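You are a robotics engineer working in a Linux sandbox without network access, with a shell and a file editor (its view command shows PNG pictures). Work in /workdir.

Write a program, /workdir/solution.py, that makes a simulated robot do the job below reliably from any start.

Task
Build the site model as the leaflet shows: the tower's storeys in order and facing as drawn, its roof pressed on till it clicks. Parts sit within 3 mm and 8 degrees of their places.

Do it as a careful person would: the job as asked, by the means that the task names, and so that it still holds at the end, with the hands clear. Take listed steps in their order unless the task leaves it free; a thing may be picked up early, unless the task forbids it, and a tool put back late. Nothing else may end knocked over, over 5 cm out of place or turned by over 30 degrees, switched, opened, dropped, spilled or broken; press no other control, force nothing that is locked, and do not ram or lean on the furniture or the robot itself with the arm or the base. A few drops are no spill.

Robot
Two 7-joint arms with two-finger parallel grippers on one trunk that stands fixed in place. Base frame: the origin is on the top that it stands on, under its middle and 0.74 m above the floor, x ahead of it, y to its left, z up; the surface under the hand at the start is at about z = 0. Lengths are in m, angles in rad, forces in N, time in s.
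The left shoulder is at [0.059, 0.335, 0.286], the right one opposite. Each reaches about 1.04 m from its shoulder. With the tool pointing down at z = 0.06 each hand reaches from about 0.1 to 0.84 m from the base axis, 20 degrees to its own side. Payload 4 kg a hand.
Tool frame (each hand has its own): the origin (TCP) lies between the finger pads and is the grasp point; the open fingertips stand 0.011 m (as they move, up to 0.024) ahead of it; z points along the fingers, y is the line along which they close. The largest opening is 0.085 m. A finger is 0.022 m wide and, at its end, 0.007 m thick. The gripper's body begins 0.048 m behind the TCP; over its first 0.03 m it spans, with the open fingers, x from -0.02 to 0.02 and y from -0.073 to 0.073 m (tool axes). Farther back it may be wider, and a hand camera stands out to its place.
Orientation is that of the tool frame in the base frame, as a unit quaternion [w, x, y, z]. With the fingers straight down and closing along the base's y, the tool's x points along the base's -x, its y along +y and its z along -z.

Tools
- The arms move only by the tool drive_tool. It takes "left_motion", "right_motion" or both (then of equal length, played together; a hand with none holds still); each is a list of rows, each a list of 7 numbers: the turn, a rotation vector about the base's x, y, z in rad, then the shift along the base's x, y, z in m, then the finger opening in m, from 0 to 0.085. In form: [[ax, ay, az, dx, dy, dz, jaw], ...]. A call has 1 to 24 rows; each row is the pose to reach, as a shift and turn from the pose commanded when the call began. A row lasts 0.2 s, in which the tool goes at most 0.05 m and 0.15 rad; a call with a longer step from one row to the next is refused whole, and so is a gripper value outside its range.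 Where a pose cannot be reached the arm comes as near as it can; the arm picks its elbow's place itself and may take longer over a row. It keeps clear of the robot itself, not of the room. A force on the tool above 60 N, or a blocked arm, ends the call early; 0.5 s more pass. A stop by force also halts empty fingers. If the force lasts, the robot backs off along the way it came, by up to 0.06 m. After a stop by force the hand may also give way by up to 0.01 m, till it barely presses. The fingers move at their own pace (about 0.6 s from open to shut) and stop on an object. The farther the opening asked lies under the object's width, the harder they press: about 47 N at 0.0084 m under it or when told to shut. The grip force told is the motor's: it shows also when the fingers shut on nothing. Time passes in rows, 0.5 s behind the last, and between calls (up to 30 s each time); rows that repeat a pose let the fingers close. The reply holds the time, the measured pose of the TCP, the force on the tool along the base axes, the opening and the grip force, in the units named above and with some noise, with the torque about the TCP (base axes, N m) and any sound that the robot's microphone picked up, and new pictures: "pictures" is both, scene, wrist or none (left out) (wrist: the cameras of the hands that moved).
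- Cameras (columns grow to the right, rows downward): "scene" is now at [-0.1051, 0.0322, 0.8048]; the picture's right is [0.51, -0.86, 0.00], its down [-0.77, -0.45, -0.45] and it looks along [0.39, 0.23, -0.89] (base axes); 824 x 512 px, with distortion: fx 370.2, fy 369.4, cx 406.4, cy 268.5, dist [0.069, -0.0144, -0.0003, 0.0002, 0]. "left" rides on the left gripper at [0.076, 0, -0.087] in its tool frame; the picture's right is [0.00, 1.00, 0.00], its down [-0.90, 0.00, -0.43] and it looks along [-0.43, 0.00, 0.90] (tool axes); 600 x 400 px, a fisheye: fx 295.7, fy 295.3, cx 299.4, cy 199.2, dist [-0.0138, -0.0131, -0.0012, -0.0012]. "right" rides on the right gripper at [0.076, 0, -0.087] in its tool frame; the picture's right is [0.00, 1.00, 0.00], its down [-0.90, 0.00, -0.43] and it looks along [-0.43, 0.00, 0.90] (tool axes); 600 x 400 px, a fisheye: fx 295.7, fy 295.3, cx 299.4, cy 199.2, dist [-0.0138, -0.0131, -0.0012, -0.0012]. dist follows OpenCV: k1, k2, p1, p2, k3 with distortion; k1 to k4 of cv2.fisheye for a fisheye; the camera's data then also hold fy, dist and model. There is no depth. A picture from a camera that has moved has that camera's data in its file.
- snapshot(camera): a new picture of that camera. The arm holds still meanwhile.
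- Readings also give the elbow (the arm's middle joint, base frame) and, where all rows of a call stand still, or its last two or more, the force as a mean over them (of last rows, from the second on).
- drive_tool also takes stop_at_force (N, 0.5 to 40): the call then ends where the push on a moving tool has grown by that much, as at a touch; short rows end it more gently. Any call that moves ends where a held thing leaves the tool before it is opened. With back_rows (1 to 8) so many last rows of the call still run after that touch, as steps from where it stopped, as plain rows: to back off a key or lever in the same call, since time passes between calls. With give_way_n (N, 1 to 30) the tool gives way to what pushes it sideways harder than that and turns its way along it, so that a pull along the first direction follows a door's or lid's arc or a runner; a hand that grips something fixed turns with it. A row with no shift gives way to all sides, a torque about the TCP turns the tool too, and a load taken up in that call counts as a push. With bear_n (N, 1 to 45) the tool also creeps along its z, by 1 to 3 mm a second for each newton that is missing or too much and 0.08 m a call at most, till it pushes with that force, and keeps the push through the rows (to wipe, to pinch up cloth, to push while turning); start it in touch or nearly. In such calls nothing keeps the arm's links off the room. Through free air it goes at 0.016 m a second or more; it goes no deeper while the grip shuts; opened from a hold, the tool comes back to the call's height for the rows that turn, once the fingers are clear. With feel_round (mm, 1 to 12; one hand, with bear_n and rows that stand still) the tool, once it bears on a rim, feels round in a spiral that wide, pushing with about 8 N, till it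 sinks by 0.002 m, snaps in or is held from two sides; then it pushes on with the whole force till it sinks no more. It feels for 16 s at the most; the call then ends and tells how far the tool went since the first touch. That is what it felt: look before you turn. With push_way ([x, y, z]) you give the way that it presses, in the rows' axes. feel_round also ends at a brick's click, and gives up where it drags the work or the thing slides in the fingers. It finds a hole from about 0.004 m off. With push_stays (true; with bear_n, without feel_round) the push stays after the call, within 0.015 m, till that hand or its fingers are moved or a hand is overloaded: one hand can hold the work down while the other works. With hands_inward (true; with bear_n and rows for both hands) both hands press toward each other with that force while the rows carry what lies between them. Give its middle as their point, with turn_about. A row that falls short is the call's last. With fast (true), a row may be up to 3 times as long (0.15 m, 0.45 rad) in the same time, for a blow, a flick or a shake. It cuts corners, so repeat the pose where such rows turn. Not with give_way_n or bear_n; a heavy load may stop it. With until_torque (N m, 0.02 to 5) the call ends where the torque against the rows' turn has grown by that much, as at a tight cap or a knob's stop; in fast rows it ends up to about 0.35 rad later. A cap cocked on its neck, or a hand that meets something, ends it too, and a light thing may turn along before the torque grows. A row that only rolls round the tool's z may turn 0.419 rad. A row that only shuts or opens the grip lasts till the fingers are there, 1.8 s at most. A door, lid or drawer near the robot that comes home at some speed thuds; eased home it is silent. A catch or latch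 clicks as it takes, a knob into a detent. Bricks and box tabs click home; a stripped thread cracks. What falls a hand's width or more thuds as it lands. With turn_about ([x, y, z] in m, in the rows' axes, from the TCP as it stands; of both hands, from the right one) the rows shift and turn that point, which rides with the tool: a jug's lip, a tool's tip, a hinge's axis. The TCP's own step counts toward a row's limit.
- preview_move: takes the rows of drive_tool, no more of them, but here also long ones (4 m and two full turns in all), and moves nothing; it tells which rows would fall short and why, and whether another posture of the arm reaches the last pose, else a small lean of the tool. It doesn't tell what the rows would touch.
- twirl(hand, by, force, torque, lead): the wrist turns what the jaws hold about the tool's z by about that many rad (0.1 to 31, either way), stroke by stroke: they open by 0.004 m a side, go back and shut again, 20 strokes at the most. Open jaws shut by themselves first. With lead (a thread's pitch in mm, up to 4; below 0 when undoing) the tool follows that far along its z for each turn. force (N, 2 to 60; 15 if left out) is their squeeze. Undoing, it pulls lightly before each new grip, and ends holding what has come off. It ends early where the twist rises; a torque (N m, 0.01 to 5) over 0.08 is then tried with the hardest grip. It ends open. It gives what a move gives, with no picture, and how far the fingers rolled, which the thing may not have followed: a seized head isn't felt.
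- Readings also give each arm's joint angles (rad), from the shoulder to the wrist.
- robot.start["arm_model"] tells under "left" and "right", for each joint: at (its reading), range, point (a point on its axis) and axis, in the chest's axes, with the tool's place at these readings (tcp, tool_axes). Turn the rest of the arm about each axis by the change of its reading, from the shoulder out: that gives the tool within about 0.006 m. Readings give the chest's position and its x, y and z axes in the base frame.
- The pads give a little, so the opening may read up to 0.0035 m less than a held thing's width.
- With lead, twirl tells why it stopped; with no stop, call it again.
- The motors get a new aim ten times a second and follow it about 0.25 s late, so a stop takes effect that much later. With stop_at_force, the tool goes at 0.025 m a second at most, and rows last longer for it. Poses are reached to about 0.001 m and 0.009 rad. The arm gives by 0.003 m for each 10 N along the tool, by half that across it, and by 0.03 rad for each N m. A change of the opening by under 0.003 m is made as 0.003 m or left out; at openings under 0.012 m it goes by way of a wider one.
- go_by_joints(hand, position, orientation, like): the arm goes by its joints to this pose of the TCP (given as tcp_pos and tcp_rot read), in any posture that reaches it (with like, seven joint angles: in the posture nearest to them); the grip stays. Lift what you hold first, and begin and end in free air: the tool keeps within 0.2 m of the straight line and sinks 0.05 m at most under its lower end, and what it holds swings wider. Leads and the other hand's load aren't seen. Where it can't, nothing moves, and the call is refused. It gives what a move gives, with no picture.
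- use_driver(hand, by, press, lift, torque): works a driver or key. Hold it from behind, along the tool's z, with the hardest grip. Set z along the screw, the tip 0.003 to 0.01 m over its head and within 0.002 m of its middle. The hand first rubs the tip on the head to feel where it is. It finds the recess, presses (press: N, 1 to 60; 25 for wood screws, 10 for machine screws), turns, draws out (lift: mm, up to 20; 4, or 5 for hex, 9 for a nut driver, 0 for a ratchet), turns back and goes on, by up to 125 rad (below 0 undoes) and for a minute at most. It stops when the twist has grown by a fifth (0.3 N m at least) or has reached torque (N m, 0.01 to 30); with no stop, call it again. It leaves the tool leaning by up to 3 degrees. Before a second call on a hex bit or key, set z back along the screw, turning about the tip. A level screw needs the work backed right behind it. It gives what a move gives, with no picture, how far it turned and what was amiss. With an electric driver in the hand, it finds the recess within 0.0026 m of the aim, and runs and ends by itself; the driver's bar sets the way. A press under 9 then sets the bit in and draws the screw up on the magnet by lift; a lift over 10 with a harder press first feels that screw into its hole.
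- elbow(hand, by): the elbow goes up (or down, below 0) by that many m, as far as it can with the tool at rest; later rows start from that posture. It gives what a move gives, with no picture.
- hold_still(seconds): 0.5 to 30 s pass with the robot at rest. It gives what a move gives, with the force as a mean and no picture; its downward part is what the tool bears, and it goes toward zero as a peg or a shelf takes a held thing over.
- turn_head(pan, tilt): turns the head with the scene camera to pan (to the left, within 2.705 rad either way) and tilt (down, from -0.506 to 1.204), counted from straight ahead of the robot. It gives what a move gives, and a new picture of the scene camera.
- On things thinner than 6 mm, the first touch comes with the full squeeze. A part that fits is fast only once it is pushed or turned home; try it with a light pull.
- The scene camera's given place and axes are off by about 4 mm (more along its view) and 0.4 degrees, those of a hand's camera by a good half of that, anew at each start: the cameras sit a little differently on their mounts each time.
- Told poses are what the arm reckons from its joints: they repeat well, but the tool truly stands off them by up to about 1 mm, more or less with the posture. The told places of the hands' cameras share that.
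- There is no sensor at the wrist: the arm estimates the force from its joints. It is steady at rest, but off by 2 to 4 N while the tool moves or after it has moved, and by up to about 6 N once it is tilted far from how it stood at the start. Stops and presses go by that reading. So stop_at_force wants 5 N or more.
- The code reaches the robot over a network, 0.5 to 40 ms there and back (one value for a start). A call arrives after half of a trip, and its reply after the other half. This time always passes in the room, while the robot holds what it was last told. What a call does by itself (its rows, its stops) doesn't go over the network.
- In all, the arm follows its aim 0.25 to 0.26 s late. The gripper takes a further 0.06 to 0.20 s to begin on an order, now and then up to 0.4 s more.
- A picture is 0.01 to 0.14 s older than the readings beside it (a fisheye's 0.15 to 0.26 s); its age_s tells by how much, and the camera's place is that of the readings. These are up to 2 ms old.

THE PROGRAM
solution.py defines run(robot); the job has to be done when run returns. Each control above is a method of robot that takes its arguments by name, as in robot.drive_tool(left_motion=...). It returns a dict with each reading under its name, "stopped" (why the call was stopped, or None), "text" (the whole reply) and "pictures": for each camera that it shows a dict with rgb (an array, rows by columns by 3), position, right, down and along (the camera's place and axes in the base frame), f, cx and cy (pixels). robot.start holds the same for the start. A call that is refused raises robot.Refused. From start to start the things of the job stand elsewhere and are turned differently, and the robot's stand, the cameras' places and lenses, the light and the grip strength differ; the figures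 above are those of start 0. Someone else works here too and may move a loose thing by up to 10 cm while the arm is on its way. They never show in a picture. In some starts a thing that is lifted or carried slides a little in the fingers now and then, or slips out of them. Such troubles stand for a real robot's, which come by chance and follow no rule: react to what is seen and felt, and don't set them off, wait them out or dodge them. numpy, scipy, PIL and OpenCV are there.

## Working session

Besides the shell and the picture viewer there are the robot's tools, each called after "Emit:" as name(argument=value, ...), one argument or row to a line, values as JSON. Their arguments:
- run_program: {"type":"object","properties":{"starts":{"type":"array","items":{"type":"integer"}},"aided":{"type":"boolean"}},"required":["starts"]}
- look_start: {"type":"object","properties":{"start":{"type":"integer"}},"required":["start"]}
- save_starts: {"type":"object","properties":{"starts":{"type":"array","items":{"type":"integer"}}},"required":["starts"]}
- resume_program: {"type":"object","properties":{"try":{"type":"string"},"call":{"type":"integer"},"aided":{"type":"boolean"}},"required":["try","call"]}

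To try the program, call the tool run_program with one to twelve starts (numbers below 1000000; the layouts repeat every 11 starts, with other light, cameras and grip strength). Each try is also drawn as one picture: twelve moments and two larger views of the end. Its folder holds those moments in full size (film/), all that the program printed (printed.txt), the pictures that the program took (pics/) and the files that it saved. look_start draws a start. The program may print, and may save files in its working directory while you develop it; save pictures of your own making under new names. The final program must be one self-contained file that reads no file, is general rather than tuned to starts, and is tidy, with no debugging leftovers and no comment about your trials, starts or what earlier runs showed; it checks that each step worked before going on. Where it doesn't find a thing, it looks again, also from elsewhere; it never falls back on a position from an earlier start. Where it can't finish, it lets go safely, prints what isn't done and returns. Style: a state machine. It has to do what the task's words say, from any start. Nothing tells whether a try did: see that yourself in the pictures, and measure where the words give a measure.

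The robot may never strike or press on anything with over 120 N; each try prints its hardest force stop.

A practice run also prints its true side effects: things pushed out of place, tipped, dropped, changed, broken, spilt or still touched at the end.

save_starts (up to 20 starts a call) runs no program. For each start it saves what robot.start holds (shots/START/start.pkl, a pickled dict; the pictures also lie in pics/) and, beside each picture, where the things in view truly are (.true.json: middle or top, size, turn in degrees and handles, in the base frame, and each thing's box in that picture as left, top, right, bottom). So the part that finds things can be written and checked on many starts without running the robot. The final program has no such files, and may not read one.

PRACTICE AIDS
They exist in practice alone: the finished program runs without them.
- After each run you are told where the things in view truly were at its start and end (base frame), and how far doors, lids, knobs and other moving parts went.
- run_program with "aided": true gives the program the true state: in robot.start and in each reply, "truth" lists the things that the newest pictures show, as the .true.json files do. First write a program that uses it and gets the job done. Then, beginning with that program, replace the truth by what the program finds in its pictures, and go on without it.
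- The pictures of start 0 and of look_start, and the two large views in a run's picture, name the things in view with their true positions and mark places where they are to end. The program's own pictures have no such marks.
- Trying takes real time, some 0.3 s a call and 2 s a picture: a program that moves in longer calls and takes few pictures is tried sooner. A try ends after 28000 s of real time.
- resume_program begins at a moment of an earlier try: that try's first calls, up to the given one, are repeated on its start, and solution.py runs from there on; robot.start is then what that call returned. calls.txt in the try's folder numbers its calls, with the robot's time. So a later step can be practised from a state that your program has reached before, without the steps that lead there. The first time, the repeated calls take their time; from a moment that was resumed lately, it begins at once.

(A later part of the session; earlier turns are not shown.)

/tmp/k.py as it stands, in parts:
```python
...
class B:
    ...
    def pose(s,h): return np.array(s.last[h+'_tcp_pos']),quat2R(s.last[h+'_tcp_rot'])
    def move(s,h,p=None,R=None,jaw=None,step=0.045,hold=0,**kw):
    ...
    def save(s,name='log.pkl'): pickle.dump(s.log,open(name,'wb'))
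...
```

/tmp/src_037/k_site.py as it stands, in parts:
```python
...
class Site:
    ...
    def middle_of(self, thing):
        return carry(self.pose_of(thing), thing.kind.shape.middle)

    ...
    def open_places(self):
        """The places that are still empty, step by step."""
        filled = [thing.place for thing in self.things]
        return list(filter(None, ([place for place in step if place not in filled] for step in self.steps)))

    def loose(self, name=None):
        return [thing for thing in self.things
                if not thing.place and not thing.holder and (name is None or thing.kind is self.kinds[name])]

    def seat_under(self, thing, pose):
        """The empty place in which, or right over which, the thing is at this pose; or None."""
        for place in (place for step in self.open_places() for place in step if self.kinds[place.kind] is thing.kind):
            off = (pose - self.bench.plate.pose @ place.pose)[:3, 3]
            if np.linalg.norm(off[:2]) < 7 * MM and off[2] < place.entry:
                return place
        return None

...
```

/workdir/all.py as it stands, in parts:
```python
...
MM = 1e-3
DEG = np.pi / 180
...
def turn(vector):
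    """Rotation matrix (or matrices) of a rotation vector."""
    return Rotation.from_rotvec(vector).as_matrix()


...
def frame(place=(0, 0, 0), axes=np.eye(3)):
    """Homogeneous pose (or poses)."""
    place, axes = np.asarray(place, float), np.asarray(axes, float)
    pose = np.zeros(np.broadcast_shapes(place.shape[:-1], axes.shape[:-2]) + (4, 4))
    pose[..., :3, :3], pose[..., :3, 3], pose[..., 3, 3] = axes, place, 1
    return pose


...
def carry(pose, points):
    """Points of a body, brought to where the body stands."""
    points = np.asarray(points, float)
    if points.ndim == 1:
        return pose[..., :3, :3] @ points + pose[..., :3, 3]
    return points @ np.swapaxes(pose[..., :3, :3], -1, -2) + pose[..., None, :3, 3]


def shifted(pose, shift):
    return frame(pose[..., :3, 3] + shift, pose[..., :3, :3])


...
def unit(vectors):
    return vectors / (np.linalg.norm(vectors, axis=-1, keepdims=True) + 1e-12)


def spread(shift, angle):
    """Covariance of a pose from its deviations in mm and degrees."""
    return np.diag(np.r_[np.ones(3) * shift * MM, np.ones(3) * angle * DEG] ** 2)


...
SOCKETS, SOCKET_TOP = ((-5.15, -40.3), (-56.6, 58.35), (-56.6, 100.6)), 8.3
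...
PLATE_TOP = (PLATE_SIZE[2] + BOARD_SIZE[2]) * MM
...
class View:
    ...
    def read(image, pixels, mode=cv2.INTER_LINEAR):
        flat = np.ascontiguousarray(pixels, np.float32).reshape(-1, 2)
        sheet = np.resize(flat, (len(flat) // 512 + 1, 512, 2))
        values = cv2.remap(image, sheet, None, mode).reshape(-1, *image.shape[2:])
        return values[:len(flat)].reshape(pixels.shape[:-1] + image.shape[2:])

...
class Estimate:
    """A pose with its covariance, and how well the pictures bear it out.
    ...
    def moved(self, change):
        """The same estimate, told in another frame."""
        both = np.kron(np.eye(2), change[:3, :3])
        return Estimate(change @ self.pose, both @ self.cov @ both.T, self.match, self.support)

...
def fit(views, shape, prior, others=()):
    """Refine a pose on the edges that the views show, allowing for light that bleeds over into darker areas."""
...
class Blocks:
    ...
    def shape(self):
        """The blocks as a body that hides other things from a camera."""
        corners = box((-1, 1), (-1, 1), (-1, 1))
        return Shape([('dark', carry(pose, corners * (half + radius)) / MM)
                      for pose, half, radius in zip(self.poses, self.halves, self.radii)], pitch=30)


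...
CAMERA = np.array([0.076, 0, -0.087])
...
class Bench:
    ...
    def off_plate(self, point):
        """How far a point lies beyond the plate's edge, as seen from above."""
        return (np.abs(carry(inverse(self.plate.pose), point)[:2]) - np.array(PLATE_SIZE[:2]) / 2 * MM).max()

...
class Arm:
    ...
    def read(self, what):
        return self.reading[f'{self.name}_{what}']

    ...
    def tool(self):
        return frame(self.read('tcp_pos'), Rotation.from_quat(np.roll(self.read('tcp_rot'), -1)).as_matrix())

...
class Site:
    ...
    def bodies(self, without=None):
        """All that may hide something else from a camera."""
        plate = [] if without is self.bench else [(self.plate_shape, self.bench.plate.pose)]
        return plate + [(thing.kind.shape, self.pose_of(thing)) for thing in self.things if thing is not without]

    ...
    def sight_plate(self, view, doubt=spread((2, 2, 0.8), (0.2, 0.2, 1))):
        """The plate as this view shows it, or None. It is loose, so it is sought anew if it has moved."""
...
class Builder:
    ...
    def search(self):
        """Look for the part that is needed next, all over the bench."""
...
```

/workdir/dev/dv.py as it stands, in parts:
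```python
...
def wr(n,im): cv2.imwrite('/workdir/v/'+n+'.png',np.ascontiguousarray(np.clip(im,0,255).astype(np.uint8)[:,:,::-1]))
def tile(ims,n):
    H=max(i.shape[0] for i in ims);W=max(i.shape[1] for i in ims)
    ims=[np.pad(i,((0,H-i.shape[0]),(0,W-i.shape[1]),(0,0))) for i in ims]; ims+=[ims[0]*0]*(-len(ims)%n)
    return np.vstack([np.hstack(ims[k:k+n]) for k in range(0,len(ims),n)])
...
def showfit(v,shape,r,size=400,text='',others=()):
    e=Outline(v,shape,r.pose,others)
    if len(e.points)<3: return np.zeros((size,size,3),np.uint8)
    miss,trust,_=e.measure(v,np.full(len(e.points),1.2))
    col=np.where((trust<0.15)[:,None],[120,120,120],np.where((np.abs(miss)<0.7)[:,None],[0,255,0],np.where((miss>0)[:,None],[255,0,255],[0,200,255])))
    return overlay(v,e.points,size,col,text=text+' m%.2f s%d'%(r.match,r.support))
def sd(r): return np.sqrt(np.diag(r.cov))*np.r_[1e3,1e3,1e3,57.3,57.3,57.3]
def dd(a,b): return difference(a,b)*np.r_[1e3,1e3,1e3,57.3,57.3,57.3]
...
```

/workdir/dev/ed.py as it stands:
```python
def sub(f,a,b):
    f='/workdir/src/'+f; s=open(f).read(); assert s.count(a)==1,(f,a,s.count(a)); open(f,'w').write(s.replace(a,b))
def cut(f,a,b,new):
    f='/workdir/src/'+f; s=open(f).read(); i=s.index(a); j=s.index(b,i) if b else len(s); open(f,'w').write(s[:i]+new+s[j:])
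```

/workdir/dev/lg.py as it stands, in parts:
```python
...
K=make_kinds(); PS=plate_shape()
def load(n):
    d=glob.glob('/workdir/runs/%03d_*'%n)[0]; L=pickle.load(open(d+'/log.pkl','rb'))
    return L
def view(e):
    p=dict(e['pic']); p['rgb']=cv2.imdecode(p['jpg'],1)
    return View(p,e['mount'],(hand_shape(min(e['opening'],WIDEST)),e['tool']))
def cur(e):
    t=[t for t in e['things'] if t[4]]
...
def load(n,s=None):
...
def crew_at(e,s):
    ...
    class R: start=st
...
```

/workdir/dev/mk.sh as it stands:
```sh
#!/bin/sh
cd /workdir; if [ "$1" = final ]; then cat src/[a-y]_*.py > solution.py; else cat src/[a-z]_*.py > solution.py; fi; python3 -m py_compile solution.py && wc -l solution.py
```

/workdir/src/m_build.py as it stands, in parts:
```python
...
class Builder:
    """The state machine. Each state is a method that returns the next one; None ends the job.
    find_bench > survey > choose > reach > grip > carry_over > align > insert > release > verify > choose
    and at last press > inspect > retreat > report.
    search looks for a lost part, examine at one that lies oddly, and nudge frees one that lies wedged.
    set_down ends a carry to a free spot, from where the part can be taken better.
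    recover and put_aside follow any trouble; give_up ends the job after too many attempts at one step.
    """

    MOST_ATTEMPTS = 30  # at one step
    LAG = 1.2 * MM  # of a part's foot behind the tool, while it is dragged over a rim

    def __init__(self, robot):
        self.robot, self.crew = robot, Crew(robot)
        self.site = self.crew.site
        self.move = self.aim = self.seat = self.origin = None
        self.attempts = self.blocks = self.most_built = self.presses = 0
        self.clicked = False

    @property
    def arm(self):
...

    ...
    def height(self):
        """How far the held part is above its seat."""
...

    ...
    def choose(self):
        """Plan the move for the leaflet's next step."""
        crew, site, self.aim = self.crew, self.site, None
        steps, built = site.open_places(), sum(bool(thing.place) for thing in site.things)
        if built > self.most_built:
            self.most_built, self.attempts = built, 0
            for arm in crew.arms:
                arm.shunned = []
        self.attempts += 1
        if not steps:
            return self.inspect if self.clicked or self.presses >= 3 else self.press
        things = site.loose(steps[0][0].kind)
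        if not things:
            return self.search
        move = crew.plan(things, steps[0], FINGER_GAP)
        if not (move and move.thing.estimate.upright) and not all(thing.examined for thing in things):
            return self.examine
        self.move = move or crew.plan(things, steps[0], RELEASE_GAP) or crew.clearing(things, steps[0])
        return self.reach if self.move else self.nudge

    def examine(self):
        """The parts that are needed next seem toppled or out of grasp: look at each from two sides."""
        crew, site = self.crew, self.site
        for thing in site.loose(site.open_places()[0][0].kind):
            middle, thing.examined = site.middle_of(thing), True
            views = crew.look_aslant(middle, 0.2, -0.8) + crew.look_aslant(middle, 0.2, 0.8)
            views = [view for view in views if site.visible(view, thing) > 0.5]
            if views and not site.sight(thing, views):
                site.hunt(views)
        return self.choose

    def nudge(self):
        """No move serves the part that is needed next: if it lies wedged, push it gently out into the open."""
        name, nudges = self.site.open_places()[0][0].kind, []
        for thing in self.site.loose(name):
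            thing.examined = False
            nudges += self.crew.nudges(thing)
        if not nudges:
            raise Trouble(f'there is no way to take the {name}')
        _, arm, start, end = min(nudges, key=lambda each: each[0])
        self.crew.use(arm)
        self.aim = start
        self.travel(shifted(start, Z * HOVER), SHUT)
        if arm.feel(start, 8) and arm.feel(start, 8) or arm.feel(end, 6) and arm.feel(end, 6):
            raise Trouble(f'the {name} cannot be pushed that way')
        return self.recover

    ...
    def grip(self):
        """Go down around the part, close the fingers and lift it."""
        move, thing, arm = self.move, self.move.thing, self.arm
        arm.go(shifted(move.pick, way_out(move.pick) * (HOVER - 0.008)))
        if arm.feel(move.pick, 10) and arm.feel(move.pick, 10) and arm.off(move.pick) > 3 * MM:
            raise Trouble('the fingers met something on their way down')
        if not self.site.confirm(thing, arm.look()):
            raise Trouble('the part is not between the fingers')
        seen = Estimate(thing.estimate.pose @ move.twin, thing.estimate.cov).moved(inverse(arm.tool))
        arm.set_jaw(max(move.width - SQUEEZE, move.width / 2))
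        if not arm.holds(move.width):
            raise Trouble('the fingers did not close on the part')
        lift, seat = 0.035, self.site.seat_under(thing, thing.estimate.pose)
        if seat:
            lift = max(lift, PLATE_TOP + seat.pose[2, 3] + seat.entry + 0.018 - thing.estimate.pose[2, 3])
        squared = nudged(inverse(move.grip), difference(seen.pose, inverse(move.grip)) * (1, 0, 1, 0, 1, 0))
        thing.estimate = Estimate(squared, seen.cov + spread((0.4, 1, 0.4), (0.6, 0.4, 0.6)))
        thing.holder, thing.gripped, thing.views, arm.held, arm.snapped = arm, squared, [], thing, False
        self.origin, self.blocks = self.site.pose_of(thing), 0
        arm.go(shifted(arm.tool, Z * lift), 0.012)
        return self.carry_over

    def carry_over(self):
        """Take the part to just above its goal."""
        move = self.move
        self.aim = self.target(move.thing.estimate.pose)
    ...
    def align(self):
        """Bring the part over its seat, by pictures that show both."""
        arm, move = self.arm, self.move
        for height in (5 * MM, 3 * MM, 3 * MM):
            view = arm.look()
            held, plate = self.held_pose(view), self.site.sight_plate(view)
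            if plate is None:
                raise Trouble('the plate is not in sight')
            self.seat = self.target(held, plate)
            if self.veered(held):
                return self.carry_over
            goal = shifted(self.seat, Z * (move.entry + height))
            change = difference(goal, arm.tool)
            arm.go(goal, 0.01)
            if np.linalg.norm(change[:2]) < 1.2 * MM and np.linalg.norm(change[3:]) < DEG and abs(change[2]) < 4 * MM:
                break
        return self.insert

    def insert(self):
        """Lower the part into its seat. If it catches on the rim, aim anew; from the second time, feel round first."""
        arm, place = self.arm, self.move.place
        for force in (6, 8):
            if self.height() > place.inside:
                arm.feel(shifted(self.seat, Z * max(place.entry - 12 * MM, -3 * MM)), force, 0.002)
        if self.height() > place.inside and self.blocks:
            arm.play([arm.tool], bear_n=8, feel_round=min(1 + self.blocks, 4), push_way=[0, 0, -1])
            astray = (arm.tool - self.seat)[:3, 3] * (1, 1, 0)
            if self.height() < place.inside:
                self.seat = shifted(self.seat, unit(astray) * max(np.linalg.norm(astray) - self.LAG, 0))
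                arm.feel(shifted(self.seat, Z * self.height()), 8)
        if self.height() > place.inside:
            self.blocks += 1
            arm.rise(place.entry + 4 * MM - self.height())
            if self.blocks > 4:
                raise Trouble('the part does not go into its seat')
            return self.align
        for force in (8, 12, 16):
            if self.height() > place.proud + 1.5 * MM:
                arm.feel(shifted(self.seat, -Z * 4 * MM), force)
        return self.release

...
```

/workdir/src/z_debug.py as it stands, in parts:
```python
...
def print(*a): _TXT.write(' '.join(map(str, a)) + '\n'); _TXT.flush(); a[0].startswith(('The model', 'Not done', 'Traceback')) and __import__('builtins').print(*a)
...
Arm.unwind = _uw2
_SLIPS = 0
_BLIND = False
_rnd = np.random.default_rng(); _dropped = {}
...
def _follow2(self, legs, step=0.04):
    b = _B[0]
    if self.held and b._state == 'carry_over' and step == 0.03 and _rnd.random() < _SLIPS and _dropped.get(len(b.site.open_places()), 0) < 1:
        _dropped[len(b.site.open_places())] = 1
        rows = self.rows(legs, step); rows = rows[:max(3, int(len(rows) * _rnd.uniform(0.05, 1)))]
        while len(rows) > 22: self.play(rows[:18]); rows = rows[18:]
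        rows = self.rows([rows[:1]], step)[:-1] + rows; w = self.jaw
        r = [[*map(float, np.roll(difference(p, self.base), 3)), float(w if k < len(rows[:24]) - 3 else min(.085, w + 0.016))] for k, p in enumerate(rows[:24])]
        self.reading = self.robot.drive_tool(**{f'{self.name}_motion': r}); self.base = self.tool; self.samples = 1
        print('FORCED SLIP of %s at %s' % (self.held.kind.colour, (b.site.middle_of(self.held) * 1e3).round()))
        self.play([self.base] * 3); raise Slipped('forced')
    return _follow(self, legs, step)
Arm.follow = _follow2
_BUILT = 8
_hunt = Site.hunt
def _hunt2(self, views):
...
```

```bash
cd /workdir && sed -n 45,56p runs/044_start51008/debug.txt; cat > /tmp/e.py <<'E'
exec(open('/workdir/dev/lg.py').read())
L=load(44,51008); ims=[]
print('mount',dd(L[28]['mount'],np.eye(4)))
for i in range(26,33):
    e=L[i]; v=view(e); t=cur(e); C=crew_at(e,51008); S=C.site
    th=[x for x in S.things if x.cur][0]
    tr=min((x for x in e['truth'] if x['name']=='model tree'),key=lambda x:np.linalg.norm(np.array(x['centre'])-carry(t[1],K['tree'].shape.middle)))
    est=fit([v],K['tree'].shape,Estimate(t[1],(Estimate(np.eye(4),t[5]).moved(e['tool']).cov if t[3] else t[5])+spread((0,0,.8),0)),S.bodies(th))
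    pl=S.sight_plate(v)
    print(i,e['state'],'prior mid',(carry(t[1],K['tree'].shape.middle)*1e3).round(1),'fit mid',(carry(est.pose,K['tree'].shape.middle)*1e3).round(1),'true',np.array(tr['centre'])*1e3,'up',est.pose[:3,2].round(3),'m%.2f'%est.match,'sd',sd(est).round(1),{k:x for k,x in tr.items() if k not in('name','centre','box')})
    if pl: print('    plate',(pl.pose[:3,3]*1e3).round(1),'m%.2f'%pl.match,sd(pl).round(2),'socket',(carry(pl.pose,np.r_[SOCKETS[2],SOCKET_TOP]*MM)*1e3).round(1),'tip',(est.pose[:3,3]*1e3).round(1), 'ray',unit(est.pose[:3,3]-v.eye).round(2))
    ims.append(showfit(v,K['tree'].shape,est,400,str(i),S.bodies(th)))
wr('a',tile(ims,4))
print([x for x in L[28]['truth'] if 'plate' in x['name']])
E
python3 /tmp/e.py
```

```text
[157.0] choose (cpu 8.7) >>> green right cost 1.3 w24 tilt 15 direct at [236.  34.  33.] up 1.00
[157.0] reach (cpu 0.2) m0.87 c0.83 q [ 1.1  0.7 -0.1  1.7  0.1  1.1  0. ]
    #27 confirm True [0.45 0.29 0.54 0.59 1.17 0.57] m0.85 c0.64
[168.7] grip (cpu 0.2) opening 24.0 force 30
[175.3] carry_over (cpu 0.1)  q [ 1.3  1.1  0.3  0.6 -0.5  1.2 -2.1]
    feel 6: True [-0.2   0.81 10.43 -0.21 -0.28 -0.08] F [0.5, 0.0, 3.7]
    feel 8: True [-1.3   0.31 10.73  0.28  0.09  0.03] F [0.0, 0.3, 0.3]
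    feel 6: True [ 0.4   0.52 10.03 -0.03  0.11 -0.1 ] F [-0.5, -1.8, 2.0]
    feel 8: True [ 0.4   0.12  9.93  0.41 -0.02 -0.15] F [-0.6, -1.2, 2.4]
      ~ the right tool went since the first touch: [-0.0011, -0.0025, -0.0089] / stopped in row 1 (right hand): it sank and bears again, or is held from two sides; the commanded pose is now the measured one
    feel 8: False [ 0.5  -0.48  1.23 -0.03  0.11 -0.1 ] F [0.2, -1.2, 2.3]
    #32 in place green: True off [ 0.22  0.1  -0.52 -0.32 -0.42 -0.  ] m0.91 s28
mount [-0.94 -1.4   1.46 -0.1   0.32  0.09]
26 reach prior mid [235.9  33.5  32.9] fit mid [235.8  33.7  31.4] true [236.  34.  32.] up [-0. -0.  1.] m0.59 sd [0.4 0.5 0.5 0.8 0.7 5.6] {'size': [0.024, 0.024, 0.048], 'yaw': -140.0, 'tilt': 0, 'foot_top_z': [0.008, 0.056]}
27 grip prior mid [235.6  35.2  32. ] fit mid [236.1  35.6  32.7] true [236.  34.  32.] up [-0.01  0.02  1.  ] m0.54 sd [0.3 0.5 0.4 0.8 0.6 4.6] {'size': [0.024, 0.024, 0.048], 'yaw': -140.0, 'tilt': 0, 'foot_top_z': [0.008, 0.056]}
28 align prior mid [230.5 401.1  79.3] fit mid [230.4 401.7  79.5] true [230. 402.  78.] up [-0.01 -0.    1.  ] m0.87 sd [0.3 0.5 0.5 0.6 0.5 3.9] {'size': [0.024, 0.024, 0.048], 'yaw': 91.0, 'tilt': 1, 'foot_top_z': [0.054, 0.102]}
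    plate [285.8 300.8  28.7] m0.91 [0.07 0.06 0.12 0.06 0.04 0.05] socket [229.2 401.4  37.4] tip [230.7 401.7  55.5] ray [-0.34  0.58 -0.74]
29 align prior mid [228.7 400.9  66.7] fit mid [228.9 401.9  67.4] true [228. 402.  66.] up [-0.  0.  1.] m0.90 sd [0.3 0.5 0.5 0.6 0.5 3.8] {'size': [0.024, 0.024, 0.048], 'yaw': 91.0, 'tilt': 1, 'foot_top_z': [0.041, 0.09]}
    plate [286.1 300.7  28.4] m0.91 [0.07 0.06 0.14 0.07 0.04 0.05] socket [229.6 401.3  37. ] tip [229.  401.9  43.4] ray [-0.34  0.58 -0.74]
30 align prior mid [228.2 400.2  65.2] fit mid [228.3 401.   66. ] true [228. 401.  64.] up [ 0.   -0.01  1.  ] m0.87 sd [0.3 0.5 0.5 0.6 0.5 3.9] {'size': [0.024, 0.024, 0.048], 'yaw': 91.0, 'tilt': 1, 'foot_top_z': [0.04, 0.089]}
    plate [286.1 300.6  29.4] m0.91 [0.07 0.06 0.14 0.07 0.05 0.05] socket [229.6 401.2  38. ] tip [228.2 401.1  42. ] ray [-0.35  0.59 -0.73]
31 align prior mid [229.4 399.6  67.3] fit mid [229.6 400.4  67.8] true [229. 401.  66.] up [ 0. -0.  1.] m0.88 sd [0.3 0.5 0.5 0.6 0.5 3.8] {'size': [0.024, 0.024, 0.048], 'yaw': 91.0, 'tilt': 1, 'foot_top_z': [0.042, 0.09]}
    plate [285.7 300.7  28.6] m0.92 [0.07 0.06 0.14 0.07 0.04 0.05] socket [229.3 401.3  37.3] tip [229.5 400.5  43.8] ray [-0.35  0.59 -0.73]
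32 verify prior mid [229.3 401.3  52.7] fit mid [228.9 401.7  51.9] true [229. 400.  53.] up [-0.01 -0.    1.  ] m0.92 sd [0.8 0.9 0.9 1.6 1.5 4. ] {'size': [0.024, 0.024, 0.048], 'yaw': 91.0, 'tilt': 0, 'foot_top_z': [0.029, 0.077]}
    plate [285.8 300.6  28.3] m0.90 [0.07 0.08 0.1  0.06 0.06 0.06] socket [229.  401.   36.8] tip [229.2 401.8  27.9] ray [-0.27  0.47 -0.84]
[{'name': 'site plate', 'centre': [0.286, 0.3, 0.077], 'size': [0.24, 0.16, 0.138], 'yaw': -90.0, 'tilt': 0, 'foot_top_z': [0.008, 0.146]}]
```

View /workdir/v/a.png

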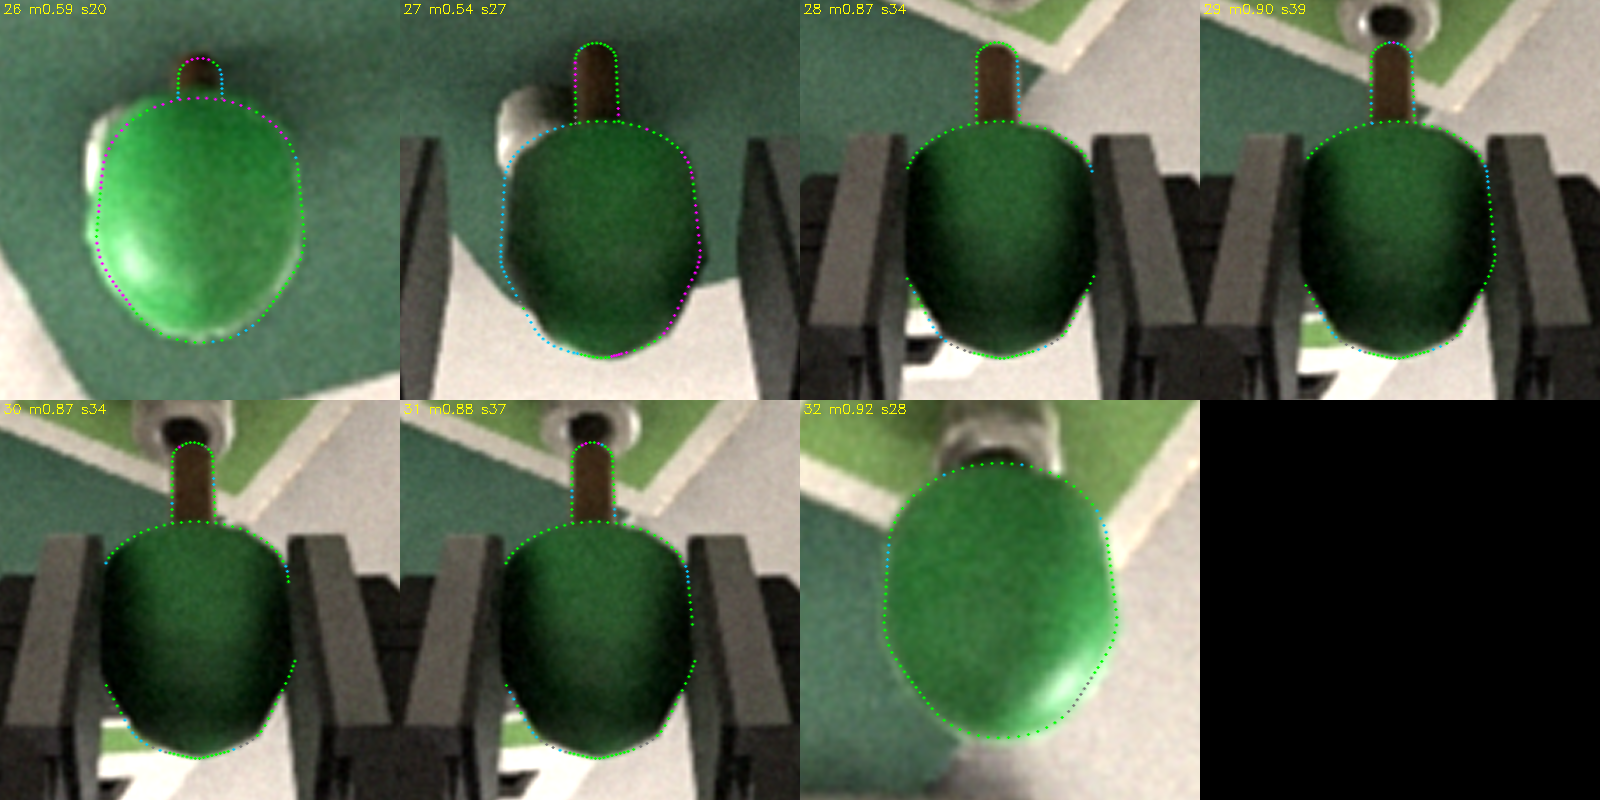

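```bash
cd /workdir && cat > /tmp/f.py <<'E'
import glob,re,collections
st=collections.defaultdict(list)
for f in sorted(glob.glob('runs/0[2-4]*/debug.txt')):
    if int(f[5:8])<26: continue
    cur=None
    for l in open(f):
        m=re.search(r'>>> (\w+) (\w+) .* tilt (-?\d+) (\w+)',l)
        if m:
            cur=dict(c=m[1],tilt=int(m[3]),direct=m[4]=='direct',f=f[5:-10],ev=[]); st[m[1]].append(cur)
        if cur is None: continue
        if ' press ' in l or 'put_aside' in l: cur=None; continue
        m=re.search(r'feel (\d+): (\w+) \[(.*?)\]',l)
        if m: cur['ev'].append((int(m[1]),m[2][0],round(float(m[3].split()[2]),1)))
        if 'since the first touch' in l: cur['ev'].append('ROUND '+re.search(r'\[(.*?)\]',l)[1]+(' sank' if 'it sank' in l else ' '+l[-90:].strip()))
        if 'SLID' in l: cur['ev'].append('slid')
        if 'in place' in l: cur['ev'].append('OK' if 'True' in l else 'NO'); cur=None
ent=dict(green=8.8,yellow=6,purple=6,pink=6.8,orange=117.3,white=None,teal=73.3,blue=29.3,red=7.3)
import numpy as np
for c,v in st.items():
    v=[x for x in v if x['direct'] and any(isinstance(e,tuple) for e in x['ev'])]
    bl=[x for x in v if sum(isinstance(e,tuple) and e[0]==6 for e in x['ev'])>1]
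    last=np.array([[e for e in x['ev'] if isinstance(e,tuple)][-1][2] for x in v if x not in bl])
    print(c,len(v),'blocked',len(bl),'end height mean %.2f sd %.2f min %.1f max %.1f'%(last.mean(),last.std(),last.min(),last.max()))
    for x in bl: print('    ',x['f'],x['tilt'],x['ev'])
E
python3 /tmp/f.py | cut -c1-330; sed -n 1,60p src/i_find.py | head -5; grep -n "def off_plate" -A8 src/*.py; grep -n "def supports" -A22 src/*.py
```

```text
yellow 47 blocked 0 end height mean 0.17 sd 0.66 min -1.7 max 1.3
purple 47 blocked 2 end height mean 0.44 sd 0.37 min -0.3 max 1.4
     037_start201 60 [(6, 'T', 5.1), (8, 'T', 4.7), (6, 'T', 5.2), (8, 'T', 4.4), 'ROUND 0.0005, -0.003, -0.0051 sank', (8, 'F', -1.0), 'OK']
     037_start208 60 [(6, 'T', 5.3), (8, 'T', 4.8), (6, 'T', 4.2), (8, 'T', 3.9), 'ROUND 0.0009, -0.0047, -0.0024 sank', (8, 'F', 1.1), 'OK']
pink 46 blocked 6 end height mean 1.26 sd 0.52 min 0.3 max 2.2
     033_start186 22 [(6, 'T', 8.0), (8, 'T', 8.0), (6, 'T', 8.8), (8, 'T', 8.6), 'ROUND 0.0006, 0.0024, -0.0072 sank', (8, 'F', 1.0), 'OK']
     034_start189 22 [(6, 'T', 7.8), (8, 'T', 7.4), (6, 'T', 7.2), (8, 'T', 0.2), 'OK']
     034_start195 -7 [(6, 'T', 6.8), (8, 'T', 6.8), (6, 'T', 0.3), 'OK']
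     037_start206 -7 ['slid', (6, 'T', 6.6), (8, 'T', 6.5), (6, 'T', 0.2), 'OK']
     037_start208 22 [(6, 'T', 8.1), (8, 'T', 7.7), (6, 'T', 8.2), (8, 'T', 8.2), 'ROUND -0.0002, 0.0001, 0.0 ~ the left tool went since the first touch: [-0.0002, 0.0001, 0.0]', (8, 'F', 1.0), 'OK']
     039_start200 52 [(6, 'T', 7.9), (8, 'T', 7.9), (6, 'T', 7.6), (8, 'T', 7.5), 'ROUND 0.0002, -0.0026, -0.0071 sank', (8, 'F', 0.7), 'OK']
green 138 blocked 25 end height mean -0.13 sd 0.46 min -0.9 max 1.5
     027_start154 15 [(6, 'T', 10.2), (8, 'T', 10.2), (6, 'T', -0.2), 'OK']
     027_start157 45 [(6, 'T', 8.9), (8, 'T', 8.9), (6, 'T', 7.8), (8, 'T', -1.1), 'OK']
     027_start159 37 [(6, 'T', 9.1), (8, 'T', 8.9), (6, 'T', 8.7), (8, 'T', 0.2), 'OK']
     027_start161 22 [(6, 'T', 7.6), (8, 'T', 7.6), (6, 'T', -1.2), 'OK']
     027_start163 22 [(6, 'T', 9.3), (8, 'T', 9.3), (6, 'T', 0.8), 'OK']
     029_start159 22 [(6, 'T', 8.1), (8, 'T', 8.1), (6, 'T', 0.6), 'OK']
     031_start169 22 [(6, 'T', 9.3), (8, 'T', 9.3), (6, 'T', 9.6), (8, 'T', 9.7), 'ROUND 0.0035, -0.001, -0.0092 sank', (8, 'F', 0.5), 'OK']
     031_start169 29 [(6, 'T', 9.2), (8, 'T', 9.0), (6, 'T', 9.8), (8, 'T', 9.7), 'ROUND 0.0014, 0.0028, -0.0091 sank', (8, 'F', 0.6), 'OK']
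     033_start176 37 [(6, 'T', 9.8), (8, 'T', 9.8), (6, 'T', 9.9), (8, 'T', 9.9), 'ROUND -0.0008, 0.0016, -0.0005 ~ the right tool went since the first touch: [-0.0008, 0.0016, -0.0005]', 'slid', (6, 'T', 8.7), (8, 'T', 9.0), 'ROUND -0.0015, -0.0038, -0.009 sank', (8, 'F', -0.3), 'OK']
     033_start177 22 [(6, 'T', 9.3), (8, 'T', 8.6), (6, 'T', 10.1), (8, 'T', 10.1), 'ROUND 0.003, -0.001, -0.0091 sank', (8, 'F', 1.2), 'OK']
     033_start179 45 [(6, 'T', 8.3), (8, 'T', 8.3), (6, 'T', -0.6), 'OK']
     034_start188 45 [(6, 'T', 8.7), (8, 'T', 8.7), (6, 'T', 0.1), 'OK']
     034_start189 60 [(6, 'T', 8.9), (8, 'T', 8.9), (6, 'T', 8.6), (8, 'T', 8.6), 'ROUND -0.0001, -0.0015, -0.0092 sank', (8, 'F', -0.2), 'OK']
     034_start190 22 [(6, 'T', 8.4), (8, 'T', 8.4), (6, 'F', -1.2), 'OK']
     034_start190 29 [(6, 'T', 9.3), (8, 'T', 9.2), (6, 'T', 8.7), (8, 'T', 0.3), 'OK']
     034_start191 37 [(6, 'T', 9.4), (8, 'T', 9.4), (6, 'T', 9.3), (8, 'T', 9.3), 'ROUND 0.0034, 0.003, -0.0095 sank', (8, 'F', 0.1), 'OK']
     034_start192 15 [(6, 'T', 9.9), (8, 'T', 9.9), (6, 'T', 9.1), (8, 'T', 8.9), 'ROUND -0.0002, -0.0029, -0.0089 sank', (8, 'F', 0.2), 'OK']
     034_start195 45 [(6, 'T', 9.0), (8, 'T', 8.5), (6, 'T', 8.8), (8, 'T', 8.3), 'ROUND -0.0009, 0.0, 0.0 ~ the left tool went since the first touch: [-0.0009, 0.0, 0.0]', (8, 'F', -0.1), 'OK']
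     037_start199 37 [(6, 'T', 9.0), (8, 'T', 8.9), (6, 'T', 9.4), (8, 'T', 9.3), 'ROUND 0.0021, -0.003, -0.0092 sank', (8, 'F', 0.2), 'OK']
     037_start201 60 [(6, 'T', 7.8), (8, 'T', 7.7), 'slid', (6, 'T', 8.3), (8, 'T', 8.3), 'ROUND -0.0005, -0.0005, -0.0003 ~ the right tool went since the first touch: [-0.0005, -0.0005, -0.0003]', (6, 'T', 8.3), (8, 'T', 8.3), 'ROUND -0.0022, -0.0023, -0.0093 sank', (8, 'F', -0.6), 'OK']
     037_start205 45 [(6, 'T', 8.9), (8, 'T', 8.2), (6, 'T', 8.3), (8, 'T', 8.4), 'ROUND 0.0027, 0.0001, -0.0091 sank', (8, 'F', -0.8), 'OK']
     037_start207 22 [(6, 'T', 9.4), (8, 'T', 9.4), (6, 'T', -0.2), 'OK']
     037_start207 60 [(6, 'T', 8.4), (8, 'T', 8.4), (6, 'T', -0.2), 'NO']
     037_start208 60 [(6, 'T', 8.8), (8, 'T', 8.9), (6, 'T', 8.6), (8, 'T', 8.5), 'ROUND 0.0026, 0.0019, -0.0091 sank', (8, 'F', -0.3), 'OK']
     044_start51008 15 [(6, 'T', 10.4), (8, 'T', 10.7), (6, 'T', 10.0), (8, 'T', 9.9), 'ROUND -0.0011, -0.0025, -0.0089 sank', (8, 'F', 1.2), 'OK']
orange 41 blocked 1 end height mean 0.54 sd 0.57 min -0.8 max 1.8
     027_start155 22 [(6, 'T', 114.4), (8, 'T', 113.7), (6, 'T', 113.8), (8, 'F', 106.8), (8, 'T', 0.0), 'OK']
white 82 blocked 2 end height mean 0.54 sd 0.54 min -0.2 max 2.8
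     031_start173 29 [(6, 'T', 93.1), (8, 'T', 93.1), (6, 'T', 93.4), (8, 'F', 82.9), (8, 'T', 0.3), 'OK']
     033_start179 15 [(6, 'T', 93.1), (8, 'T', 93.0), (6, 'T', 93.9), (8, 'T', 93.4), (8, 'F', 13.5), (8, 'T', 1.1), 'OK']
teal 41 blocked 1 end height mean 0.65 sd 0.86 min -0.8 max 5.1
     035_start187 45 [(6, 'T', 70.6), (8, 'T', 70.5), (6, 'T', 72.5), (8, 'T', 72.5), 'ROUND -0.0003, -0.0021, -0.0727 sank', (8, 'F', -0.2), 'OK']
blue 41 blocked 0 end height mean 0.53 sd 0.50 min -0.3 max 1.4
red 41 blocked 1 end height mean 1.63 sd 0.52 min 0.9 max 3.4
     027_start155 0 [(6, 'T', 5.5), (8, 'T', 5.7), (6, 'T', 1.1), 'OK']


# ------------------------------------------------------------------ finding things

def spots(views, colour, xs, ys, z, size):
src/i_find.py:78:    def off_plate(self, point):
src/i_find.py-79-        """How far a point lies beyond the plate's edge, as seen from above."""
src/i_find.py-80-        return (np.abs(carry(inverse(self.plate.pose), point)[:2]) - np.array(PLATE_SIZE[:2]) / 2 * MM).max()
src/i_find.py-81-
src/i_find.py-82-    def off_board(self, points):
src/i_find.py-83-        """How far points lie beyond the board's edges, along its x and y."""
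src/i_find.py-84-        return np.abs(carry(inverse(self.board), points)[..., :2]) - np.array(BOARD_SIZE[:2]) / 2 * MM
src/i_find.py-85-
src/i_find.py-86-    def measure(self, views, others):
src/i_find.py:120:    def supports(self, point):
src/i_find.py-121-        """What a part near a point may rest on: (its lean, the height of its lowest point, whether that is sure)."""
src/i_find.py-122-        level = np.eye(3)
src/i_find.py-123-        on_plate, beyond, local = self.off_plate(point), self.off_board(point), carry(inverse(self.board), point)
src/i_find.py-124-        options = [(level, self.plate.pose[2, 3] + 3 * MM, False)] if on_plate < 0.012 else []
src/i_find.py-125-        if on_plate > -0.02 and beyond.max() < 0.015:
src/i_find.py-126-            options.append((level, self.board[2, 3], True))
src/i_find.py-127-        if on_plate > -0.02 and beyond.max() > -0.015:
src/i_find.py-128-            options.append((level, self.table, True))
src/i_find.py-129-        for k in np.flatnonzero((beyond > -0.015) & (beyond.max() < 0.045) & (on_plate > -0.02)):
src/i_find.py-130-            edge = np.cross(Z, self.board[:3, k] * np.sign(local[k]))
src/i_find.py-131-            options += [(turn(edge * lean * DEG), self.table, False) for lean in (11, 22)]
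src/i_find.py-132-        return options
src/i_find.py-133-
src/i_find.py-134-    def sunk(self, points):
src/i_find.py-135-        """How deep a body, given by points on its edges, lies in table or board; below 0 it floats."""
src/i_find.py-136-        in_board = np.minimum(self.board[2, 3] - points[:, 2], -self.off_board(points).max(1))
src/i_find.py-137-        return np.maximum(self.table - points[:, 2], in_board).max()
src/i_find.py-138-
src/i_find.py-139-    def small_blocks(self):
src/i_find.py-140-        """First the table and the board, then what is fixed on the board, and the plate."""
src/i_find.py-141-        blocks = (Blocks.of((-900, 900), (-1200, 1200), (-100, -BOARD_SIZE[2]))
src/i_find.py-142-                  + Blocks.of((-125, 125), (-330, 330), (-BOARD_SIZE[2], 0)))
```

```bash
cd /workdir && cat > /tmp/g.py <<'E'
exec(open('/workdir/dev/lg.py').read())
out=[]
for d in sorted(glob.glob('/workdir/runs/0[2-4]*/log.pkl')):
    n=int(d.split('/')[-2][:3])
    if n<26 or n in(38,40,41): continue
    try: L=pickle.load(open(d,'rb'))
    except Exception as x: print(d,x); continue
    for i,e in enumerate(L):
        t=cur(e)
        if e['state'] in('reach','grip','align','verify') and t and t[0]=='tree' and e['truth']:
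            out.append((d.split('/')[-2],i,e))
pickle.dump(out,open('/tmp/trees.pkl','wb')); print(len(out))
E
python3 /tmp/g.py; ls -la /tmp/trees.pkl
cat > /tmp/h.py <<'E'
exec(open('/workdir/dev/lg.py').read())
D=pickle.load(open('/tmp/trees.pkl','rb')); R=[]; sh=K['tree'].shape
for k,(d,i,e) in enumerate(D):
    if e['state']!='align' or e['goal'] is None: continue
    if D[k-1][2]['state']!='align' or D[k-2][2]['state']!='grip': continue
    t=cur(e); v=view(e)
    others=[(PS,e['plate'])]+[(K[x[0]].shape,x[1]) for x in e['things'] if not x[4]]
    cov=Estimate(np.eye(4),t[5]).moved(e['tool']).cov
    est=fit([v],sh,Estimate(t[1],cov+spread((0,0,.8),0)),others)
    pl=fit([v],PS,Estimate(e['plate'],spread((2,2,.8),(.2,.2,1))),[(K[x[0]].shape,x[1]) for x in e['things']])
    mid=carry(est.pose,sh.middle)
    tr=min((x for x in e['truth'] if x['name']=='model tree'),key=lambda x:np.linalg.norm(np.array(x['centre'])-mid))
    tp=[x for x in e['truth'] if x['name']=='site plate']
    if not tp or np.linalg.norm(np.array(tr['centre'])-mid)>.006: continue
    tpl=frame([*tp[0]['centre'][:2],PLATE_TOP],turn(Z*(tp[0]['yaw']+90)*DEG))
    s=e['goal'][:3,3]
    h=unit((v.eye-mid)*(1,1,0)); B=np.array([h,np.cross(Z,h),Z])
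    ray=unit(est.pose[:3,3]-v.eye)
    R.append(dict(d=d,i=i,tree=B@(np.array(tr['centre'])-mid)*1e3,prior=B@(np.array(tr['centre'])-carry(t[1],sh.middle))*1e3,sock=B@(carry(tpl,s)-carry(pl.pose,s))*1e3,slant=np.arccos(-ray[2])/DEG,up=B@est.pose[:3,2]/DEG,tilt=tr['tilt'],m=est.match))
pickle.dump(R,open('/tmp/R.pkl','wb'))
for k in('prior','tree','sock','up'):
    a=np.array([r[k] for r in R]); print(k,len(a),a.mean(0),a.std(0))
a=np.array([r['tree']-r['sock'] for r in R]); print('rel',a.mean(0),a.std(0),'\n',np.corrcoef(a.T))
print('tilt',np.bincount([r['tilt'] for r in R]),'slant',np.percentile([r['slant'] for r in R],[0,25,50,75,100]))
E
python3 /tmp/h.py
```

```text
935
-rw-r--r-- 1 agent agent 317488102 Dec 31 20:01 /tmp/trees.pkl
prior 136 [-0.28  0.04 -0.48] [0.89 0.44 0.75]
tree 136 [-0.23  0.11 -0.44] [0.78 0.66 0.5 ]
sock 136 [ 0.25  0.14 -0.92] [0.9  0.77 0.35]
up 136 [-0.01 -0.04 57.29] [0.24 0.24 0.  ]
rel [-0.48 -0.03  0.48] [0.93 0.55 0.54] 
 [[ 1.    0.34 -0.01]
 [ 0.34  1.   -0.11]
 [-0.01 -0.11  1.  ]]
tilt [ 28 101   5   1   0   0   0   0   0   0   0   0   0   0   0   0   1] slant [39.64 49.63 51.86 61.78 84.29]
```

```bash
cd /workdir && cat > /tmp/i.py <<'E'
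exec(open('/workdir/dev/lg.py').read())
import re
D=pickle.load(open('/tmp/trees.pkl','rb')); R=pickle.load(open('/tmp/R.pkl','rb'))
byd={}
for d,i,e in D: byd.setdefault(d,{})[i]=e
rows=[]
for d in byd:
    cur_=None
    for l in open(f'/workdir/runs/{d}/debug.txt'):
        m=re.search(r'#(\d+) confirm True',l)
        if m: cur_=dict(i=int(m[1]),ev=[],rd=[])
        if cur_ is None or cur_['i'] not in byd[d]: continue
        m=re.search(r'feel (\d+): (\w+) \[(.*?)\] F \[(.*?)\]',l)
        if m: cur_['ev'].append((int(m[1]),np.array(m[3].split(),float),np.array(m[4].split(','),float)))
        if 'since the first touch' in l and 'sank' in l: cur_['rd'].append(np.array(re.search(r'\[(.*?)\]',l)[1].split(','),float)*1e3)
        if 'in place green' in l and cur_['ev']:
            r=[r for r in R if r['d']==d and r['i']==cur_['i']+2]
            if r:
                e=byd[d][cur_['i']+2]; v=view(e); h=unit((v.eye-cur(e)[1][:3,3])*(1,1,0)); B=np.array([h,np.cross(Z,h),Z]); r=r[0]
                n=sum(x[0]==6 for x in cur_['ev']); first=B@cur_['ev'][0][1][:3]
                rows.append((n,*(r['tree']-r['sock']),*first,r['slant'],*r['prior']))
                if n>1: print(d,n,'rel',(r['tree']-r['sock']).round(1),'slant %d'%r['slant'],'stops',[(B@x[1][:3]).round(1).tolist() for x in cur_['ev'] if x[0]==6],'round',[(B@x).round(1).tolist() for x in cur_['rd']])
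            cur_=None
A=np.array(rows); np.save('/tmp/A.npy',A)
print('ok     ',A[A[:,0]==1].mean(0),A[A[:,0]==1].std(0)); print('blocked',A[A[:,0]>1].mean(0),A[A[:,0]>1].std(0))
E
python3 /tmp/i.py
```

```text
027_start154 2 rel [-0.3  0.4 -1.2] slant 41 stops [[-0.7, 0.0, 10.2], [0.2, -0.1, -0.2]] round []
027_start157 2 rel [-2.  -0.8  0.3] slant 69 stops [[-0.4, -0.6, 8.9], [0.3, 0.4, 7.8]] round []
027_start159 2 rel [-1.4  0.4  0.7] slant 61 stops [[-0.4, -0.3, 9.0], [-0.0, -0.5, 8.7]] round []
027_start161 2 rel [ 1.3 -0.2  2. ] slant 50 stops [[0.2, -0.0, 7.6], [-0.2, -0.1, -1.2]] round []
027_start163 2 rel [-2.3 -0.4  0.3] slant 50 stops [[-1.5, 0.2, 9.3], [0.8, 0.1, 0.8]] round []
029_start159 2 rel [ 0.8 -0.1  0.6] slant 46 stops [[0.1, -0.1, 8.1], [-0.3, -0.1, 0.6]] round []
031_start169 2 rel [-1.8  0.2  0. ] slant 49 stops [[0.3, 0.5, 9.3], [-0.8, -0.2, 9.6]] round [[3.5, -1.0, -9.2]]
031_start169 2 rel [-2.3 -0.8  0.4] slant 50 stops [[-0.0, 0.3, 9.2], [-0.1, 0.4, 9.8]] round [[2.8, -1.4, -9.1]]
033_start177 2 rel [-1.2  0.6  0.2] slant 50 stops [[0.4, 0.6, 9.3], [-0.5, 0.3, 10.1]] round [[3.0, -1.0, -9.1]]
033_start179 2 rel [ 1.3 -1.   1. ] slant 70 stops [[0.3, -0.1, 8.3], [-0.3, -0.3, -0.6]] round []
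034_start188 2 rel [-1.7  0.3  0.6] slant 66 stops [[-1.3, -0.4, 8.7], [0.1, 0.1, 0.1]] round []
034_start189 2 rel [ 0.6 -0.6  0.3] slant 83 stops [[0.0, -0.6, 8.9], [-0.1, 1.1, 8.6]] round [[-1.5, 0.1, -9.2]]
034_start190 2 rel [0.8 0.3 1.2] slant 50 stops [[-0.1, -0.5, 8.4], [-0.7, 0.1, -1.2]] round []
034_start190 2 rel [-2.4 -0.2  0.5] slant 58 stops [[-0.9, 0.1, 9.3], [-0.1, 0.5, 8.7]] round []
034_start191 2 rel [-3.2 -0.9  0. ] slant 63 stops [[0.1, 0.4, 9.4], [-0.4, -0.1, 9.3]] round [[4.5, -0.4, -9.5]]
034_start192 2 rel [-0.1  0.5 -0.5] slant 41 stops [[-0.8, 0.5, 10.0], [-0.9, 0.8, 9.1]] round [[2.5, -1.6, -8.9]]
034_start195 2 rel [-1.5 -1.3  0.8] slant 66 stops [[-0.4, -0.0, 9.0], [-0.3, -0.3, 8.8]] round []
037_start199 2 rel [-1.6  0.7  0.8] slant 61 stops [[-0.2, 0.3, 9.0], [-0.3, 0.3, 9.4]] round [[2.9, -2.3, -9.2]]
037_start201 3 rel [-2.7  0.1  1.3] slant 82 stops [[0.6, 0.3, 7.8], [0.4, -0.1, 8.3], [0.1, -0.1, 8.3]] round [[-2.3, 2.2, -9.3]]
037_start205 2 rel [-1.9  0.6  1.3] slant 68 stops [[0.0, 0.2, 8.9], [-0.1, -0.4, 8.3]] round [[2.6, 0.8, -9.1]]
037_start207 2 rel [-0.9  0.1  0.1] slant 50 stops [[-0.4, 0.2, 9.4], [0.9, -0.3, -0.2]] round []
037_start207 2 rel [-2.6 -1.1  0.5] slant 83 stops [[0.4, 0.8, 8.4], [0.2, -0.3, -0.2]] round []
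037_start208 2 rel [-1.5 -1.1  0.5] slant 82 stops [[-0.8, -0.6, 8.8], [0.3, -0.4, 8.6]] round [[3.2, -0.5, -9.1]]
044_start51008 2 rel [-1.1 -0.2 -0.9] slant 42 stops [[-0.8, 0.2, 10.4], [-0.2, 0.6, 10.0]] round [[1.6, -2.2, -8.9]]
ok      [ 1.   -0.33  0.01  0.48 -0.05  0.09  0.1  54.16 -0.15  0.06 -0.53] [0.   0.75 0.53 0.51 0.32 0.34 1.49 9.57 0.84 0.41 0.73]
blocked [ 2.04 -1.15 -0.18  0.44 -0.26  0.05  8.98 60.08 -0.77 -0.09 -0.39] [ 0.2   1.29  0.61  0.68  0.54  0.39  0.67 13.38  0.95  0.55  0.77]
```

```bash
cd /workdir && python3 - <<'E'
exec(open('dev/ed.py').read())
sub('k_site.py','''    def seat_under(self, thing, pose):''','''    def due(self):
        """The loose things that serve the next step; but if one lies on the plate, in the others' way, only that."""
        things = self.loose(self.open_places()[0][0].kind)
        return [thing for thing in things if self.bench.off_plate(self.middle_of(thing)) < 0][:1] or things

    def seat_under(self, thing, pose):''')
sub('m_build.py','''        things = site.loose(steps[0][0].kind)
        if not things:''','''        things = site.due()
        if not things:''')
sub('m_build.py','for thing in site.loose(site.open_places()[0][0].kind):','for thing in site.due():')
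sub('m_build.py','''        for thing in self.site.loose(name):
            thing.examined = False''','''        for thing in self.site.due():
            thing.examined = False''')
sub('m_build.py','''while it is dragged over a rim
''','''while it is dragged over a rim
    PROBES = np.array([(0.5, 0), (2, 0), (-1, 0), (1.2, 0.7), (1.2, -0.7), (3.3, 0), (-2.3, 0)]) * MM
''')
sub('m_build.py','''        """Bring the part over its seat, by pictures that show both."""
''','''        """Bring the part over its seat, by pictures that show both.

        They tell poorly how far off a tree's foot is, so it is tried at each of PROBES: toward the camera, and aside.
        """
''')
sub('m_build.py','''                return self.carry_over
            goal = shifted(self.seat, Z * (move.entry + height))''','''                return self.carry_over
            if not move.kind.steady:
                nearer = unit((view.eye - arm.tool[:3, 3]) * (1, 1, 0))
                self.seat = shifted(self.seat, self.PROBES[self.blocks] @ [nearer, np.cross(Z, nearer)])
            goal = shifted(self.seat, Z * (move.entry + height))''')
sub('m_build.py','''        """Lower the part into its seat. If it catches on the rim, aim anew; from the second time, feel round first."""
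''','''        """Lower the part into its seat. If it catches on the rim, aim anew.

        From the second time, feel round first; but not with a tree, which would swing in the fingers.
        """
''')
sub('m_build.py','if self.height() > place.inside and self.blocks:','if self.height() > place.inside and self.blocks and self.move.kind.steady:')
sub('m_build.py','if self.blocks > 4:','if self.blocks == len(self.PROBES):')
sub('z_debug.py','''_BUILT = 8
''','''_ERR = 1.0
_tg = Builder.target
def _tg2(self, held, plate=None):
    T = _tg(self, held, plate)
    if plate is None or self.move.kind.steady or not _ERR: return T
    if not hasattr(self.move, '_e'): self.move._e = _ERR * _rnd.normal(0, (1.3, 0.4)) * MM; print('    ERR', self.move._e * 1e3)
    h = unit((carry(self.arm.tool, CAMERA) - self.arm.tool[:3, 3]) * (1, 1, 0))
    return shifted(T, self.move._e @ [h, np.cross(Z, h)])
Builder.target = _tg2
_BUILT = 8
''')
E
grep -n "self.blocks" src/m_build.py; sh dev/mk.sh; python3 dev/lint.py
```

```text
28:        self.attempts = self.blocks = self.most_built = self.presses = 0
231:        self.origin, self.blocks = self.site.pose_of(thing), 0
250:        while arm.feel(shifted(self.seat, -Z * 0.004), 6, 0.002) and self.height() > 3 * MM and self.blocks < 3:
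251:            self.blocks += 1
271:                self.seat = shifted(self.seat, self.PROBES[self.blocks] @ [nearer, np.cross(Z, nearer)])
288:        if self.height() > place.inside and self.blocks and self.move.kind.steady:
289:            arm.play([arm.tool], bear_n=8, feel_round=min(1 + self.blocks, 4), push_way=[0, 0, -1])
295:            self.blocks += 1
297:            if self.blocks == len(self.PROBES):
382:                move.place, move.goal, self.blocks = None, goal, 0
2419 solution.py
never read: ['_']
no docstring: ['bridge_shape', 'plate_shape', 'storey', 'passable']
```

```bash
cd /workdir && python3 - <<'E'
exec(open('dev/ed.py').read())
sub('z_debug.py',"_SLIPS = 0\n_BLIND","_SLIPS = 0.35\n_BLIND")
sub('z_debug.py',"if self.held and b._state == 'carry_over' and step == 0.03 and","if self.held and not self.held.kind.steady and b.move.place and b._state == 'carry_over' and step == 0.03 and")
sub('z_debug.py',"_rnd.uniform(0.05, 1)","_rnd.uniform(0.9, 1.1)")
E
sh dev/mk.sh
```

```text
2419 solution.py
```

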